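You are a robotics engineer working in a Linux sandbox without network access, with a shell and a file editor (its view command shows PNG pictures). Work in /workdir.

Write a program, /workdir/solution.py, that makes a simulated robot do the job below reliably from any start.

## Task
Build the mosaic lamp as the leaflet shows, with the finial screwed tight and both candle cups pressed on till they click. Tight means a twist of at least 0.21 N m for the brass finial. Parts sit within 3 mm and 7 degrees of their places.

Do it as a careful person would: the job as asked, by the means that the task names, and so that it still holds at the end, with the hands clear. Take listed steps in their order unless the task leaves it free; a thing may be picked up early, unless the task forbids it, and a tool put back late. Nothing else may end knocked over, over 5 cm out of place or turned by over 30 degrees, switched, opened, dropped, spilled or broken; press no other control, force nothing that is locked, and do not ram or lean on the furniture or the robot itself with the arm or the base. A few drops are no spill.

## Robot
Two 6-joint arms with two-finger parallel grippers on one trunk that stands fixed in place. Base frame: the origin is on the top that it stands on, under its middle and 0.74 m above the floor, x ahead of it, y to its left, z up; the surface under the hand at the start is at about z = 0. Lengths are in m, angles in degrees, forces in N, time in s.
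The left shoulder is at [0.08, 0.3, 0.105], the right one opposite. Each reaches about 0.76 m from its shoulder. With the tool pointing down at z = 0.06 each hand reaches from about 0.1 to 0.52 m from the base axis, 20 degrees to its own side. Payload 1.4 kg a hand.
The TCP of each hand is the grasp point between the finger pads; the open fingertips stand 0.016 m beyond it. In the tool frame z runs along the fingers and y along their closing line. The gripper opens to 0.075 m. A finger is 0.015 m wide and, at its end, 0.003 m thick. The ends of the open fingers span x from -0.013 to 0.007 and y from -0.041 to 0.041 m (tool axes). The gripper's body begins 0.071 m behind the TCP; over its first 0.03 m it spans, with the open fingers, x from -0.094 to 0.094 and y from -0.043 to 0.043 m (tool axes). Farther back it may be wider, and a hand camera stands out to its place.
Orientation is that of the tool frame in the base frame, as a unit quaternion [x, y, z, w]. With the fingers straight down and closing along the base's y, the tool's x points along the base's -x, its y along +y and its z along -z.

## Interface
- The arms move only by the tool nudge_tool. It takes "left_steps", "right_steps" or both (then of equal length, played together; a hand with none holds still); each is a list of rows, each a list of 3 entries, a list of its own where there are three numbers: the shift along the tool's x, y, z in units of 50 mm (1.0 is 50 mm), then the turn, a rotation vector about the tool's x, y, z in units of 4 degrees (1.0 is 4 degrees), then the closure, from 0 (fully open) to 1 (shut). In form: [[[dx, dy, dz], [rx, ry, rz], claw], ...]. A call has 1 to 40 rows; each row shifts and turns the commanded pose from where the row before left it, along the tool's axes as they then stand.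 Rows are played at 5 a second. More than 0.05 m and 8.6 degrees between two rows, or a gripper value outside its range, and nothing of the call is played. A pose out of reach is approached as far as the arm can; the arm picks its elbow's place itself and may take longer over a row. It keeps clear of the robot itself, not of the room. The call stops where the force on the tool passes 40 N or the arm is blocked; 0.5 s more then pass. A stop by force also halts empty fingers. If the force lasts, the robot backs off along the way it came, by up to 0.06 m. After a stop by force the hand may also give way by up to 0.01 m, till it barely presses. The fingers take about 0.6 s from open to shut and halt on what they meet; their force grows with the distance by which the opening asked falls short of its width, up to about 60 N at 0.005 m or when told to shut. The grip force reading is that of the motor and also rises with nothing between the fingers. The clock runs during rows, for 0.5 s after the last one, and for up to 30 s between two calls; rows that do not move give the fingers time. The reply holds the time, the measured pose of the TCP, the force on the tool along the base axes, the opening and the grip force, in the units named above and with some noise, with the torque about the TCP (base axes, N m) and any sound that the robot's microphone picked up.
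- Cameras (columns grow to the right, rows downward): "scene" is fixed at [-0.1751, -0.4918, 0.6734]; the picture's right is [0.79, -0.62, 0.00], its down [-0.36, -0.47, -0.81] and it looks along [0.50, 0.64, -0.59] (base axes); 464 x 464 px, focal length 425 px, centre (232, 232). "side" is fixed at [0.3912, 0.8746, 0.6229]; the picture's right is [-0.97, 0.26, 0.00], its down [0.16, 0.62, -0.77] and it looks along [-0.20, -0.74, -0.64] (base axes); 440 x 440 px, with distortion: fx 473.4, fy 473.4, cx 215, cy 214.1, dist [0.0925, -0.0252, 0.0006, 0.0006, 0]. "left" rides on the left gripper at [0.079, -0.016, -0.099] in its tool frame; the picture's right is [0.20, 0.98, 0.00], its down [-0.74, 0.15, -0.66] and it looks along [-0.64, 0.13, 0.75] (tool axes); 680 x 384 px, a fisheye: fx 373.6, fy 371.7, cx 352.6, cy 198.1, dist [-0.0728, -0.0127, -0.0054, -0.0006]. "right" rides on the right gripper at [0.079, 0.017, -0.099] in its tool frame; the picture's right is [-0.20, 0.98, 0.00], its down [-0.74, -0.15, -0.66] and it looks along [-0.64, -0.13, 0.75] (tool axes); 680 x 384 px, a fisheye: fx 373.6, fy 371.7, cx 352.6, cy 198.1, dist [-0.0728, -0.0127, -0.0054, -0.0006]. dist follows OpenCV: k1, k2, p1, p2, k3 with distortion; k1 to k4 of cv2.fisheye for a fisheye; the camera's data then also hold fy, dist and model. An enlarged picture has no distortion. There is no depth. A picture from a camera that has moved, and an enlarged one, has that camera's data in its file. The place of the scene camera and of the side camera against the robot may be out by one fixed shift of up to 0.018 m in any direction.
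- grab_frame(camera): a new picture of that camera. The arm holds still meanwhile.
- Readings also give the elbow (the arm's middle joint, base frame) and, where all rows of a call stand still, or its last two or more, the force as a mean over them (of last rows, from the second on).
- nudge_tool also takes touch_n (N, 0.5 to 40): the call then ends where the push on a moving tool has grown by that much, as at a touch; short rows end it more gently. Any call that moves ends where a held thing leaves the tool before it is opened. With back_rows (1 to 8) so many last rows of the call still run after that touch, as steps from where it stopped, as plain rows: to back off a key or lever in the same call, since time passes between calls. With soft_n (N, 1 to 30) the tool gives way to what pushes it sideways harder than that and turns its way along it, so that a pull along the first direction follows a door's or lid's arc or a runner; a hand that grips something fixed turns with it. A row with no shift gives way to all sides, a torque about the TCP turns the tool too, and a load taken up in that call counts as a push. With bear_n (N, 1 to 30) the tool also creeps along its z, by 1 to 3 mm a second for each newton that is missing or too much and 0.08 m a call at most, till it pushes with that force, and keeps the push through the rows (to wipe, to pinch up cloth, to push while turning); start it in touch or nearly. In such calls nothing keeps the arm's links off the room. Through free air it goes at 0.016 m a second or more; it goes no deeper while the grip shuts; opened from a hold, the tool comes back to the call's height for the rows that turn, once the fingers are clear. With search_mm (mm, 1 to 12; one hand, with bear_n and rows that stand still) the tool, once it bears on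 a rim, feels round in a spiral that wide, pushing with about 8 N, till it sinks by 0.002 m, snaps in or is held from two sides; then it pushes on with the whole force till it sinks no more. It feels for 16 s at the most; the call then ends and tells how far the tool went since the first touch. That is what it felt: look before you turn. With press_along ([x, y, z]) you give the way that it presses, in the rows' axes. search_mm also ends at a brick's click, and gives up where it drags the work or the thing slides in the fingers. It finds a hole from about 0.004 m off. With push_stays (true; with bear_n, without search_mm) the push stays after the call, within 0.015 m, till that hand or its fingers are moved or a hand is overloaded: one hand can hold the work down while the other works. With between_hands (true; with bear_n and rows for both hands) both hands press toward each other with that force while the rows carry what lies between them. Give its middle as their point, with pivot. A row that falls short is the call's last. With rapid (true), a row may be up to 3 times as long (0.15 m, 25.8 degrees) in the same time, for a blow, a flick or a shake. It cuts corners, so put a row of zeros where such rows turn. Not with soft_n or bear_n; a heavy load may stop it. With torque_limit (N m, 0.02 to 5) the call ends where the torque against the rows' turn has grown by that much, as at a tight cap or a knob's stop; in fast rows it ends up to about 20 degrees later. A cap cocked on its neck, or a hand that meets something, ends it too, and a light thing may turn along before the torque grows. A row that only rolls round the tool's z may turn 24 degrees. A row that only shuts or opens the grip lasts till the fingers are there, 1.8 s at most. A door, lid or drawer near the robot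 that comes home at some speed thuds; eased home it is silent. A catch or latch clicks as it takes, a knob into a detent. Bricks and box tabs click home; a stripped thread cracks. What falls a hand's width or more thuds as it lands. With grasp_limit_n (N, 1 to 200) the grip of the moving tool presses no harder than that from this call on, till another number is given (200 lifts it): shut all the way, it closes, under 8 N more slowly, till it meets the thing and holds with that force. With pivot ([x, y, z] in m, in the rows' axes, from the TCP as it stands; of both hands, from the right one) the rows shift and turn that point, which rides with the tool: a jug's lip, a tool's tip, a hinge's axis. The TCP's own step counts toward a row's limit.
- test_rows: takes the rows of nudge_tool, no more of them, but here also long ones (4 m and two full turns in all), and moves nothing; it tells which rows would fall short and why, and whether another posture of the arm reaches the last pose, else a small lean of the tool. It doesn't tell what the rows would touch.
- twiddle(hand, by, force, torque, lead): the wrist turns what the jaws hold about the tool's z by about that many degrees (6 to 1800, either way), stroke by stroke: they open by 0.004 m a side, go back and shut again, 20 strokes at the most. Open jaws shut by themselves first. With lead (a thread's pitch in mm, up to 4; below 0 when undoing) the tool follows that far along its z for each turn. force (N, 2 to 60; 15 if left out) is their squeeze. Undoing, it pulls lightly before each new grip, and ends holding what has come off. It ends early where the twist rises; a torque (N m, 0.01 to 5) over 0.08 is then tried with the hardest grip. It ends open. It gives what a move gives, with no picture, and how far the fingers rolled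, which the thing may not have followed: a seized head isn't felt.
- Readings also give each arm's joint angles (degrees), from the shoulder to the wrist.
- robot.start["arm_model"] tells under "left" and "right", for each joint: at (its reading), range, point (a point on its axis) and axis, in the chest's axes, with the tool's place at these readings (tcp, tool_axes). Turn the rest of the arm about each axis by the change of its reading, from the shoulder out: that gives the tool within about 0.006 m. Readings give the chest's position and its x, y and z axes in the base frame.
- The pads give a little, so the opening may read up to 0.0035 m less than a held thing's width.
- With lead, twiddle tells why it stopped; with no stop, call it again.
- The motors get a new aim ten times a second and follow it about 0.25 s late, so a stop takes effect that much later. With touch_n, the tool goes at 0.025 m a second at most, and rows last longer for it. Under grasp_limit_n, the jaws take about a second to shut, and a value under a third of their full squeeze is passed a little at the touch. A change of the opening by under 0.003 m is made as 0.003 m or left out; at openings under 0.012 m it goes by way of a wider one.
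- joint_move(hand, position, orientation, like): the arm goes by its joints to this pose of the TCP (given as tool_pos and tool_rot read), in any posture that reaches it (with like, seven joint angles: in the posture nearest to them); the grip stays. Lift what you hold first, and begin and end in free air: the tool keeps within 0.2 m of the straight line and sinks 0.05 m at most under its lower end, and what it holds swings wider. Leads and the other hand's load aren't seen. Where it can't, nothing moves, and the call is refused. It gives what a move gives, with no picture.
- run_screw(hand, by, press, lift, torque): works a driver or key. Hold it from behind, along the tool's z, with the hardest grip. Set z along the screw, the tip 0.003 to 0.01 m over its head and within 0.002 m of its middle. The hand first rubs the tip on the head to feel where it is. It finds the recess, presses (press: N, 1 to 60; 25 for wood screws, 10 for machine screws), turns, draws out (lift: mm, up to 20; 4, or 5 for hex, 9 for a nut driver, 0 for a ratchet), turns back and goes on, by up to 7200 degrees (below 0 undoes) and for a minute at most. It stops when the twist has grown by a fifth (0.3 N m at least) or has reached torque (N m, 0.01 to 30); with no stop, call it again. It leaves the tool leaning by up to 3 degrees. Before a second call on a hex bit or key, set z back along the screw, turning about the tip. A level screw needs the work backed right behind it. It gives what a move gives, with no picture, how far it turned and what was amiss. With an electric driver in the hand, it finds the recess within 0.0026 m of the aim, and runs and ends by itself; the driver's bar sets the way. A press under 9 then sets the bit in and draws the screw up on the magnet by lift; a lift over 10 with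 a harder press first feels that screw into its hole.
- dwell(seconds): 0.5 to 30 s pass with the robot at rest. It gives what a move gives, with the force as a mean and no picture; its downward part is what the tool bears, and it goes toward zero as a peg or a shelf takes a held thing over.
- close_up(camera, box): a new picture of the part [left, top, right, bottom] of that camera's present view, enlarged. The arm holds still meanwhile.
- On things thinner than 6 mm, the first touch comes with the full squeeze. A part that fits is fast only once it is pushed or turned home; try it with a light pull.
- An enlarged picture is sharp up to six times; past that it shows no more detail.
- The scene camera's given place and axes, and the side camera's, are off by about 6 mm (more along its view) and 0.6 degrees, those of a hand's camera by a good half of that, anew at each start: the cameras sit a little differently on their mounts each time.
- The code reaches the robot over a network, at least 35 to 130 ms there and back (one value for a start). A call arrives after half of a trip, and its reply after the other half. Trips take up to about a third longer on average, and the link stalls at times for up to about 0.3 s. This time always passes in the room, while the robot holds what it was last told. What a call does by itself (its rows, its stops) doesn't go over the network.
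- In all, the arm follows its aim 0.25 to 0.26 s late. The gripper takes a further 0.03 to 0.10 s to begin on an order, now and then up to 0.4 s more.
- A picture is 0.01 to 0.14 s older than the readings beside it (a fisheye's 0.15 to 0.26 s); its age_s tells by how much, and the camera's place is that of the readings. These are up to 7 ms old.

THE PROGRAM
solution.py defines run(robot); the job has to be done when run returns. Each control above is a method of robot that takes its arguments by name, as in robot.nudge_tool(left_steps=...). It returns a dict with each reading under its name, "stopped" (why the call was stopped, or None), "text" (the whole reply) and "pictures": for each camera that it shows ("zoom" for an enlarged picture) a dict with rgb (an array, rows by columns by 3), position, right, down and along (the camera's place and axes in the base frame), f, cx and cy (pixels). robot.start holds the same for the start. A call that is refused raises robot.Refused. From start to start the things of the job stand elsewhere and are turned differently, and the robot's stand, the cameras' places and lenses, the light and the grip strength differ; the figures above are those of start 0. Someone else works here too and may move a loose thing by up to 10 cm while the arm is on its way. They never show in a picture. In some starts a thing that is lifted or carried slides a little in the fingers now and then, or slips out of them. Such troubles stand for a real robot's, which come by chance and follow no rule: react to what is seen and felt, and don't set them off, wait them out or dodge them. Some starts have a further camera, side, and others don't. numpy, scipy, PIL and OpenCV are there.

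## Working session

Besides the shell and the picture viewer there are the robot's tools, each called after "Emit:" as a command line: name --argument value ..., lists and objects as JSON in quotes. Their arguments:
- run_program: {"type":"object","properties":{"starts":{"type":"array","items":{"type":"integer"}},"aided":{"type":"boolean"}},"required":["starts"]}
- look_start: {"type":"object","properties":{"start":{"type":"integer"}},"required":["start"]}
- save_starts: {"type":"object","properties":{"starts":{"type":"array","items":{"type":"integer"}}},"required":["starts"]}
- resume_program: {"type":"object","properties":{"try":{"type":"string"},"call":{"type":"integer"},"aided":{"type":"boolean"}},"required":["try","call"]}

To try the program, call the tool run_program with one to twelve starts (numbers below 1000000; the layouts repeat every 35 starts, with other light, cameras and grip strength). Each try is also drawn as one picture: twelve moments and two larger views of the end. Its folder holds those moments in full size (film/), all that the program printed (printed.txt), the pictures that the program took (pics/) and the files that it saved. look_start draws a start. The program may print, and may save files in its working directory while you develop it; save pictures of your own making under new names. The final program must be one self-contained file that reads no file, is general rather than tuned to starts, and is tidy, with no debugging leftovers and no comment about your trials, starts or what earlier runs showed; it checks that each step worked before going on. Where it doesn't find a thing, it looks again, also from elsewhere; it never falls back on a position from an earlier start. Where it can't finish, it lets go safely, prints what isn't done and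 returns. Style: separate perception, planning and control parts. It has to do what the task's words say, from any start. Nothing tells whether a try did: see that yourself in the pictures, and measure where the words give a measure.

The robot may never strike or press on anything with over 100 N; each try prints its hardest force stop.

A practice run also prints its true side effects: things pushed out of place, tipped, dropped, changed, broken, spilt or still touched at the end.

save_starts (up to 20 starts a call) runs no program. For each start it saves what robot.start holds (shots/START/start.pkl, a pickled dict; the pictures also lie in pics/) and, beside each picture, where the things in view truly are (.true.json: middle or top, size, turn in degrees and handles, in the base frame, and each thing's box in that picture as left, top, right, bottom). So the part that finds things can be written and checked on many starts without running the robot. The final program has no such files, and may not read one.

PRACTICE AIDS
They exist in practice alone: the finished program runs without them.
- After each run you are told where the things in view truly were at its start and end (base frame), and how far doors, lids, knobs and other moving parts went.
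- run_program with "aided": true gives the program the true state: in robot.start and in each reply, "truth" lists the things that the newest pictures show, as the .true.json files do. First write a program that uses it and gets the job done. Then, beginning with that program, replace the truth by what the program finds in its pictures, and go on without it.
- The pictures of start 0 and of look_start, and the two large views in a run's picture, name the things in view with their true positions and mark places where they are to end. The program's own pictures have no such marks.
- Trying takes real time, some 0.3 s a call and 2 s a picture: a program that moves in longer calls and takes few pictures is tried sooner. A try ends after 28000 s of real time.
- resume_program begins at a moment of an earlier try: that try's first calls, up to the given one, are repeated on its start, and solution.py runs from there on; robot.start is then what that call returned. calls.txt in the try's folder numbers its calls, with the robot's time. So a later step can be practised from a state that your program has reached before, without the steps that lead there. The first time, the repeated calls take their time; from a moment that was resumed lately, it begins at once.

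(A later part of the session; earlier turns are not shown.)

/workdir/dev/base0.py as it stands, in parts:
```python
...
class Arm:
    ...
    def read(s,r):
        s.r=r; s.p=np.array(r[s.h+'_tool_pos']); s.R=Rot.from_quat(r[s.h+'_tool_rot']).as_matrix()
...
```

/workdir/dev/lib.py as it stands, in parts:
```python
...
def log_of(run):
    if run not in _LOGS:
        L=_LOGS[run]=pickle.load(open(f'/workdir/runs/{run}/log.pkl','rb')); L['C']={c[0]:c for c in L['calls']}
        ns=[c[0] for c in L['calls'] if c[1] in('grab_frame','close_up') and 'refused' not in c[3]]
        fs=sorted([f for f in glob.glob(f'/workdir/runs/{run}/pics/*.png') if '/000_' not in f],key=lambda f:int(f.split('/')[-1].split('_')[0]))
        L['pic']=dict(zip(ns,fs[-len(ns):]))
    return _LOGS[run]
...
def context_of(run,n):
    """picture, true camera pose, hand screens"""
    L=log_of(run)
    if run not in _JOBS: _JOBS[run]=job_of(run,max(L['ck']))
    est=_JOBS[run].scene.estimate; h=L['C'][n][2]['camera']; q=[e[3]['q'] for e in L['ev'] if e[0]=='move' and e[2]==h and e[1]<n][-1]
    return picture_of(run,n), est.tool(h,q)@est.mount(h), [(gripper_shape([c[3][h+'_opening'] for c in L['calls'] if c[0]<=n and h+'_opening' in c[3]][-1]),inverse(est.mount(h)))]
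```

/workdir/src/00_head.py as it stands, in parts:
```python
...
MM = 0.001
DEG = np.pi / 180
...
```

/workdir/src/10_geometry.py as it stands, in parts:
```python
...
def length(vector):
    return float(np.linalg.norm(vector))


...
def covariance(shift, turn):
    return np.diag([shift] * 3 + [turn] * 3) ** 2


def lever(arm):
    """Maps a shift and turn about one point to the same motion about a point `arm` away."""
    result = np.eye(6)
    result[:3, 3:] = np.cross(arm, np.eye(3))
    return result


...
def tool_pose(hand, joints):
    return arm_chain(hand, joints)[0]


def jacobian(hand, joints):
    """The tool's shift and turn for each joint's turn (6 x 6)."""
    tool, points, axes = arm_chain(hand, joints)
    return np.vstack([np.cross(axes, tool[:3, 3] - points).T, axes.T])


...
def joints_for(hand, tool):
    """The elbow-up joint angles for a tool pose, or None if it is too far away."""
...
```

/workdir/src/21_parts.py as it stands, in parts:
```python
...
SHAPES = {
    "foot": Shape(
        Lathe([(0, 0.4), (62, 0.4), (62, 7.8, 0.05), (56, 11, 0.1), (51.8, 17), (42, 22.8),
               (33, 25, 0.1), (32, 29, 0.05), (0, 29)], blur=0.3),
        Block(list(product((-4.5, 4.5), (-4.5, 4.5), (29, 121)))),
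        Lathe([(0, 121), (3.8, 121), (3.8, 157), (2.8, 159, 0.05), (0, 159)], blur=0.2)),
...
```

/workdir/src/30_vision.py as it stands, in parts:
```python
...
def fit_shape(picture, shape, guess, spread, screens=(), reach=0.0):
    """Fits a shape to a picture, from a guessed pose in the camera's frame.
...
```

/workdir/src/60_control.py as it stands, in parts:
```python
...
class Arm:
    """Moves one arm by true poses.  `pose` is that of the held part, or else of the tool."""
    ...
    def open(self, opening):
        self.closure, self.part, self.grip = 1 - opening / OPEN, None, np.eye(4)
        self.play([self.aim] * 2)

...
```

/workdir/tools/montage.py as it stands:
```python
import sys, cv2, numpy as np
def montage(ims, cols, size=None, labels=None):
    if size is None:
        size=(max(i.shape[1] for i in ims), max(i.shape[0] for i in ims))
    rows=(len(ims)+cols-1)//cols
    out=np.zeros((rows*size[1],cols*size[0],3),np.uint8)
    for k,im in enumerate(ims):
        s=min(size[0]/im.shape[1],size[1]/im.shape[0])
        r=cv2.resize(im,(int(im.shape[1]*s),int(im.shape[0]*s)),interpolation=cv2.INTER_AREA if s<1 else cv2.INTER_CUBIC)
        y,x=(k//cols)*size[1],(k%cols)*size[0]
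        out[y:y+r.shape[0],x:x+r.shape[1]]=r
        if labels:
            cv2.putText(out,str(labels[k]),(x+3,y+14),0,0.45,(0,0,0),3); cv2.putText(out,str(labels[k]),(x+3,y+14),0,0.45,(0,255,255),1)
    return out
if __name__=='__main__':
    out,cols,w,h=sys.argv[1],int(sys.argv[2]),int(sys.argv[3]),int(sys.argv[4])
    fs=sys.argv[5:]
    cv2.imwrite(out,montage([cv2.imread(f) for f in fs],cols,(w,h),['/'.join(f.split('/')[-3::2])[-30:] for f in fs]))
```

View /tmp/a.png

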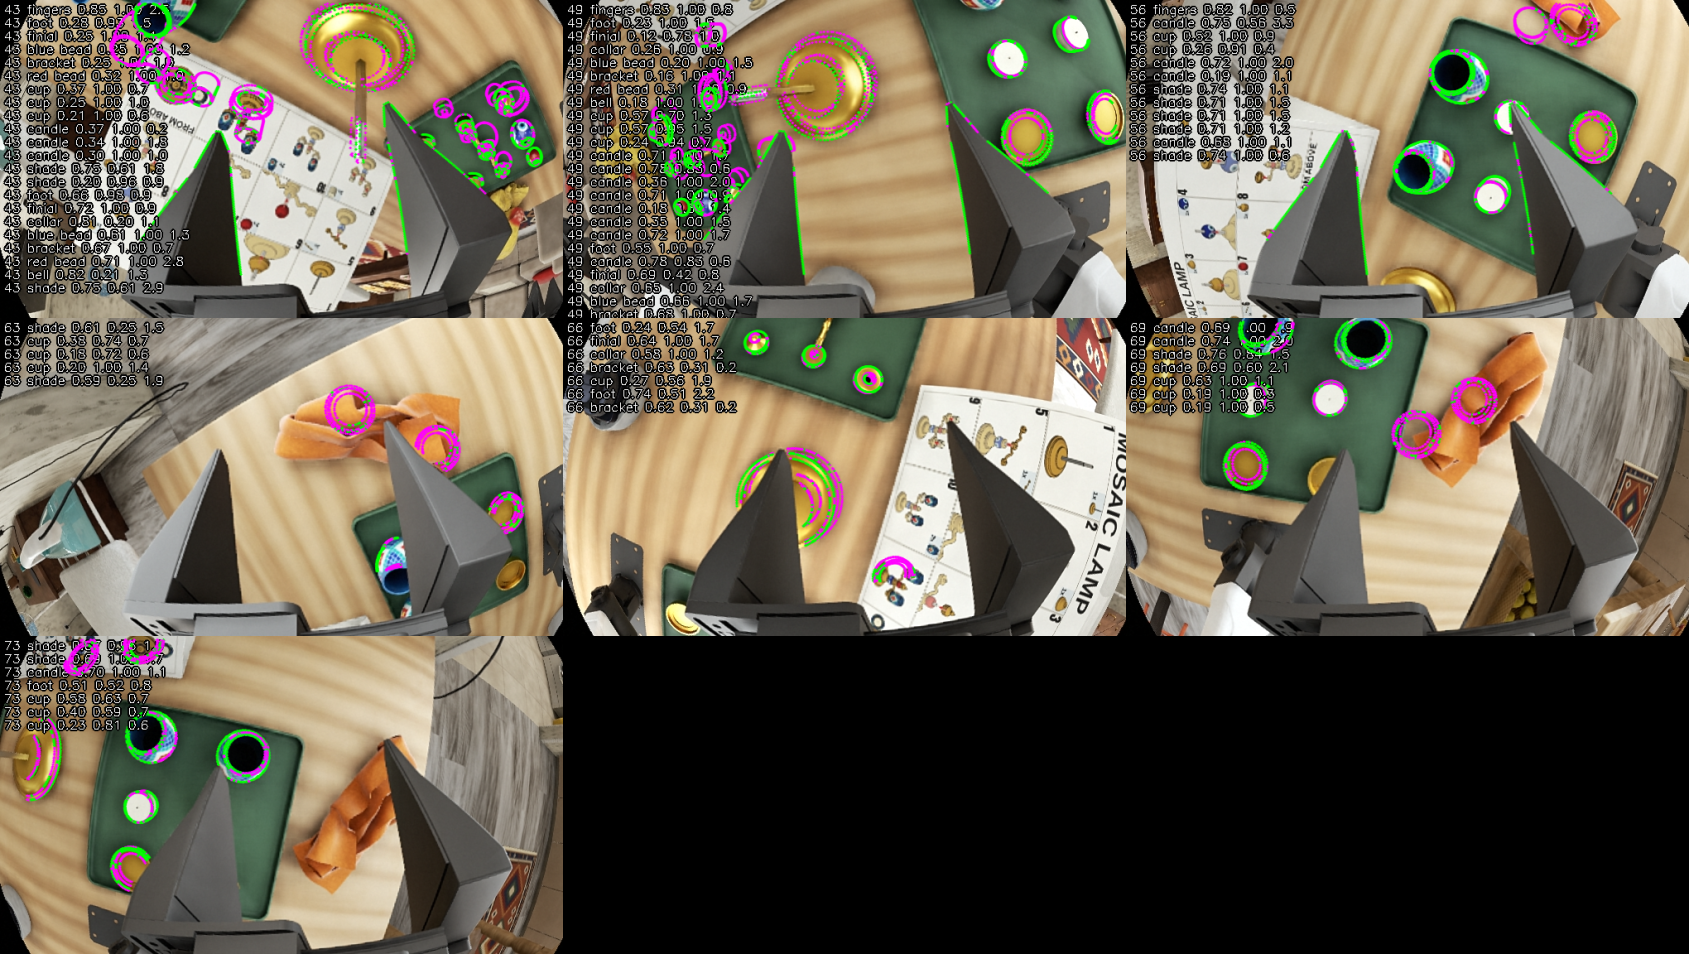

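```bash
cd /workdir && cat > dev/t_conf.py <<'EOF'
exec(open('dev/lib.py').read())
for run in sys.argv[2:]:
    L=log_of(run); out={}
    for e in L['ev']:
        if e[0]=='fit' and e[2].startswith('new ') and e[2][4:] in sys.argv[1].split(','):
            kind=e[2][4:]; pic,cam,scr=context_of(run,e[1]); f=fit_shape(pic,SHAPES[kind],e[8],covariance(4*MM,DEG),scr,2*MM); P=(cam@e[8])[:3,3]
            key={'blue bead':'blue eye','candle':'votive','shade':'mosaic shade'}.get(kind,kind)
            d=min([length(np.array(t['centre'][:2])-P[:2]) for c in L['calls'] if abs(c[0]-e[1])<8 for t in (c[3].get('truth') or []) if key in t['name']],default=1)
            out.setdefault((kind,bool(d<.028)),[]).append('%.2f>%.2f'%(e[3],f.score if f else 0))
    for k in sorted(out): print(run,k,*out[k])
EOF
python3 dev/t_conf.py cup,candle 010_start10 010_start3 010_start7; grep "\] base" runs/010_start3/say.txt | head; grep "\] grip" -A1 runs/010_start3/say.txt | cut -c1-120 | head -5
```

```text
010_start10 ('candle', False) 0.22>0.22 0.17>0.18 0.13>0.16 0.22>0.23 0.30>0.31 0.27>0.28
010_start10 ('candle', True) 0.71>0.71 0.55>0.79 0.66>0.74
010_start10 ('cup', False) 0.32>0.32 0.32>0.29 0.30>0.28
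010_start10 ('cup', True) 0.48>0.70 0.40>0.41 0.48>0.80 0.54>0.79 0.56>0.81
010_start3 ('candle', False) 0.14>0.15 0.15>0.17 0.28>0.31 0.15>0.16 0.13>0.14 0.14>0.15 0.22>0.25 0.25>0.29
010_start3 ('candle', True) 0.72>0.72 0.53>0.79 0.60>0.71
010_start3 ('cup', False) 0.31>0.29 0.29>0.27
010_start3 ('cup', True) 0.46>0.59 0.39>0.40 0.50>0.75 0.52>0.77 0.56>0.78
010_start7 ('candle', False) 0.24>0.28
010_start7 ('candle', True) 0.65>0.76 0.64>0.75
010_start7 ('cup', True) 0.60>0.57 0.63>0.58
[80 102s] left off [ 0.1  0.1  0.4  3.1 -0.8  3.6] base [ 0.3 -1.6 -1.4] [-0.1 -0.5  0. ] mount [ 0.1 -0.7 -2.5]
[80 102s] right off [-0.4 -0.8  0.6  4.   0.3  6.6] base [ 0.3  1.3 -6.6] [-0.2 -0.6 -0. ] mount [ 0.3  0.8 -1. ]
[94 134s] grip [-0.2  0.1 -0.2  0.3 -0.  -0.2] opening 0.0546
[98 139s] above [-0.8  0.2 -0.2  0.1  0.4  0.3]
--
[131 210s] grip [ 2.1  0.3 -3.  -0.7  0.8 -0.3] opening 0.0394
[135 216s] above [-0.6  0.4 -1.6 -0.1  0.1  0.1]
```

```bash
cd /workdir && cat > dev/t_tw.py <<'EOF'
import sys; exec(open('/workdir/dev/lib.py').read())
L=log_of(sys.argv[1]); a,b=int(sys.argv[2]),int(sys.argv[3])
for e in L['ev']:
    if e[0]=='move' and a<=e[1]<=b:
        d=e[3]; h=e[2]; qc=joints_for(h,d['cmd']); r=L['C'][e[1]][3]; lag=qc-d['q']
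        J=lever(tool_pose(h,d['q'])[:3,:3]@d['grip'][:3,3])@jacobian(h,d['q']); W=np.linalg.solve(J.T,Arm.STIFFNESS*lag)
        print(e[1],'q5,6',(d['q'][4:]/DEG).round(1),'lag',(lag/DEG).round(2),'W',W[:3].round(1),W[3:].round(2),'Mz',r[h+'_moment'][2],[t['yaw'] for t in r.get('truth',[]) if 'finial' in t['name']])
EOF
python3 dev/t_tw.py 010_start7 332 357 | sed 's/  */ /g'; python3 dev/t_tw.py 010_start3 331 344 | sed 's/  */ /g'
```

```text
332 q5,6 [-18.6 -76.5] lag [ 0.1 -0.04 0.98 -1.04 0.76 0.57] W [-6.1 1.6 -7.4] [-0.55 -1.79 0.44] Mz 0.04 [156.0]
333 q5,6 [-18.6 -76.5] lag [-0.07 -0.52 0.63 -1.14 0.62 0.58] W [-6.8 0.9 -5.6] [-0.43 -1.98 0.46] Mz 0.02 [156.0]
334 q5,6 [17.5 76.5] lag [-0.21 0.03 0.23 -0.42 0.19 1.24] W [-1.8 -0.8 -1.8] [ 0.13 -0.53 0.16] Mz -0.01 [156.0]
335 q5,6 [17.5 76.5] lag [-0.26 0.06 0.2 -0.36 0.23 1.25] W [-1.6 -1.3 -1.6] [ 0.23 -0.46 0.18] Mz -0.06 [156.0]
337 q5,6 [17.5 76.5] lag [-0.22 -0.14 0.91 -0.82 0.21 1.23] W [-6.2 1.7 -6.9] [-0.49 -1.83 -0.05] Mz -0.02 [156.0]
338 q5,6 [17.5 76.5] lag [-0.3 -0.13 0.48 -0.64 0.18 1.22] W [-4. 0. -3.8] [-0.1 -1.16 0.05] Mz -0.01 [156.0]
339 q5,6 [-10.5 -33. ] lag [ 0.94 4.29 -4.23 9.97 -7.37 -42.9 ] W [55.6 14.8 38.4] [ 0.38 15.76 -9.32] Mz -0.04 [72.0]
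340 q5,6 [-10.5 -33.1] lag [ 0.08 -0.01 -0.29 -0.23 0.03 0.28] W [ 1.5 -0.3 1.7] [0.11 0.39 0.02] Mz 0.04 [72.0]
341 q5,6 [12.3 41.6] lag [-0. 0.33 -0.39 0.25 -0.14 -0.31] W [ 3.5 -1.7 3. ] [0.45 1.07 0.06] Mz 0.0 [72.0]
342 q5,6 [12.4 41.5] lag [-0.02 0.33 -0.38 0.16 -0.19 -0.24] W [ 3.4 -1.8 2.9] [0.44 1.03 0.06] Mz -0.05 [72.0]
343 q5,6 [11.7 39.2] lag [-0.03 0.18 0.64 -0.2 -0.78 -1.38] W [-1.9 2. -4.1] [-0.53 -0.65 -0.36] Mz 0.12 [70.0]
344 q5,6 [11.2 36.3] lag [ 0.02 0.37 0.31 0.31 -1.06 -1.56] W [ 0.7 0.9 -1.5] [-0.25 0.21 -0.32] Mz 0.07 [70.0]
345 q5,6 [10. 32.9] lag [-0.1 0.47 0.19 0.6 -0.63 -1.17] W [ 1.4 -0.4 -0.4] [ 0.11 0.47 -0.19] Mz 0.09 [68.0]
346 q5,6 [ 9.1 30. ] lag [-0.1 0.42 0.24 0.59 -0.54 -1.31] W [ 1. -0.1 -0.8] [ 0.05 0.33 -0.22] Mz 0.16 [66.0]
347 q5,6 [ 8.3 27.5] lag [-0.13 0.17 0.54 0.31 -0.57 -1.84] W [-1.6 1.4 -3.1] [-0.32 -0.48 -0.38] Mz 0.12 [63.0]
348 q5,6 [ 7.6 24.9] lag [ 0.01 0.3 0.38 0.49 -0.77 -2.26] W [ 0.2 1.5 -1.8] [-0.3 0.04 -0.44] Mz 0.13 [61.0]
349 q5,6 [ 6.7 22. ] lag [ 0.07 0.14 0.54 0.35 -0.76 -2.35] W [-1.2 2.6 -3.1] [-0.57 -0.41 -0.48] Mz 0.18 [59.0]
350 q5,6 [ 5.9 19.1] lag [ 0.19 0.27 0.39 0.66 -0.89 -2.47] W [ 0.4 2.5 -1.8] [-0.49 0.09 -0.49] Mz 0.19 [58.0]
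351 q5,6 [ 4.9 16.1] lag [ 0.03 0.08 0.56 0.57 -0.77 -2.46] W [-1.6 2.6 -3.2] [-0.56 -0.49 -0.49] Mz 0.24 [56.0]
352 q5,6 [ 4.1 13.5] lag [ 0.16 0.04 0.63 0.53 -0.96 -2.85] W [-1.8 3.6 -3.7] [-0.79 -0.59 -0.58] Mz 0.25 [54.0]
353 q5,6 [ 3.3 10.8] lag [ 0.34 -0.03 0.74 0.49 -1.11 -3.12] W [-2.2 5. -4.4] [-1.1 -0.76 -0.65] Mz 0.29 [52.0]
354 q5,6 [2.3 8. ] lag [ 0.25 0.14 0.51 0.77 -1.04 -3.28] W [-0.5 3.8 -2.6] [-0.75 -0.2 -0.65] Mz 0.32 [49.0]
355 q5,6 [1.2 5. ] lag [ 0.2 0.08 0.54 0.77 -0.94 -3.31] W [-1. 3.7 -2.9] [-0.74 -0.33 -0.64] Mz 0.38 [47.0]
356 q5,6 [1.5 5.4] lag [ 0.08 -0.22 0.06 0.56 0.38 0.23] W [-1.3 0.7 -0.2] [-0.1 -0.27 0.06] Mz -0.13 [47.0]
357 q5,6 [1.5 5.7] lag [ 0.04 -0.21 0.06 0.16 0.37 -0.04] W [-1.2 0.7 -0.4] [-0.1 -0.31 0.01] Mz -0.02 [47.0]
331 q5,6 [-11. -90.4] lag [-0.44 0.92 -1.27 3.31 0.33 -6.89] W [ 7.2 11.5 11.9] [-3.43 2.77 -1.48] Mz -0.04 [116.0]
332 q5,6 [-11.2 -90.4] lag [ 0. -0.3 0.05 -0.01 -0.1 -0.57] W [-1.6 -1.2 -0.7] [ 0.34 -0.41 -0.09] Mz -0.03 [116.0]
333 q5,6 [ 6.6 31.6] lag [ 0.16 0.02 -0.16 -0.1 0.1 0.06] W [0.2 1.2 1. ] [-0.28 0.11 0.02] Mz 0.03 [116.0]
334 q5,6 [ 6.3 31.9] lag [ 0.16 -0.01 -0.05 0.02 0.39 -0.29] W [-0.4 0.7 0.4] [-0.11 0. -0.03] Mz 0.0 [116.0]
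335 q5,6 [ 5.9 30.1] lag [ 0.2 0.4 0.35 -0.09 -0.05 -1.76] W [-1.4 1.2 -2.1] [-0.15 -0.26 -0.31] Mz 0.08 [114.0]
336 q5,6 [ 5.5 27.2] lag [ 0.06 0.34 0.43 -0.22 -0.07 -1.79] W [-1.5 0.3 -2.7] [ 0.1 -0.33 -0.32] Mz 0.11 [111.0]
337 q5,6 [ 5.1 24.6] lag [ 0.04 0.33 0.48 -0.28 -0.1 -2.04] W [-1.8 -0. -3.1] [ 0.18 -0.42 -0.37] Mz 0.08 [109.0]
338 q5,6 [ 4.7 22.1] lag [ 0.03 0.33 0.44 -0.29 -0.18 -2.44] W [-1.8 0.3 -2.9] [ 0.13 -0.4 -0.44] Mz 0.16 [106.0]
339 q5,6 [ 4.2 19.2] lag [-0.05 0.23 0.58 -0.39 -0.14 -2.4 ] W [-2.5 -1. -4. ] [ 0.47 -0.62 -0.44] Mz 0.29 [103.0]
340 q5,6 [ 3.8 16.6] lag [-0.1 0.28 0.56 -0.39 -0.24 -2.7 ] W [-2.1 -0.8 -3.8] [ 0.4 -0.54 -0.49] Mz 0.22 [101.0]
341 q5,6 [ 3.3 13.9] lag [-0.13 0.24 0.61 -0.38 -0.28 -2.88] W [-2.5 -1.2 -4.2] [ 0.51 -0.63 -0.52] Mz 0.26 [98.0]
342 q5,6 [ 2.8 11.2] lag [-0.17 0.22 0.64 -0.43 -0.24 -3. ] W [-2.6 -1.5 -4.4] [ 0.61 -0.67 -0.54] Mz 0.33 [95.0]
343 q5,6 [2.4 8.6] lag [-0.19 0.2 0.64 -0.42 -0.35 -3.29] W [-2.7 -1.5 -4.5] [ 0.62 -0.7 -0.59] Mz 0.39 [92.0]
344 q5,6 [2.6 8.8] lag [-0.03 -0.06 0.13 -0.31 0.39 -0.47] W [-0.8 -0.8 -1.1] [ 0.32 -0.2 -0.07] Mz -0.02 [92.0]
```

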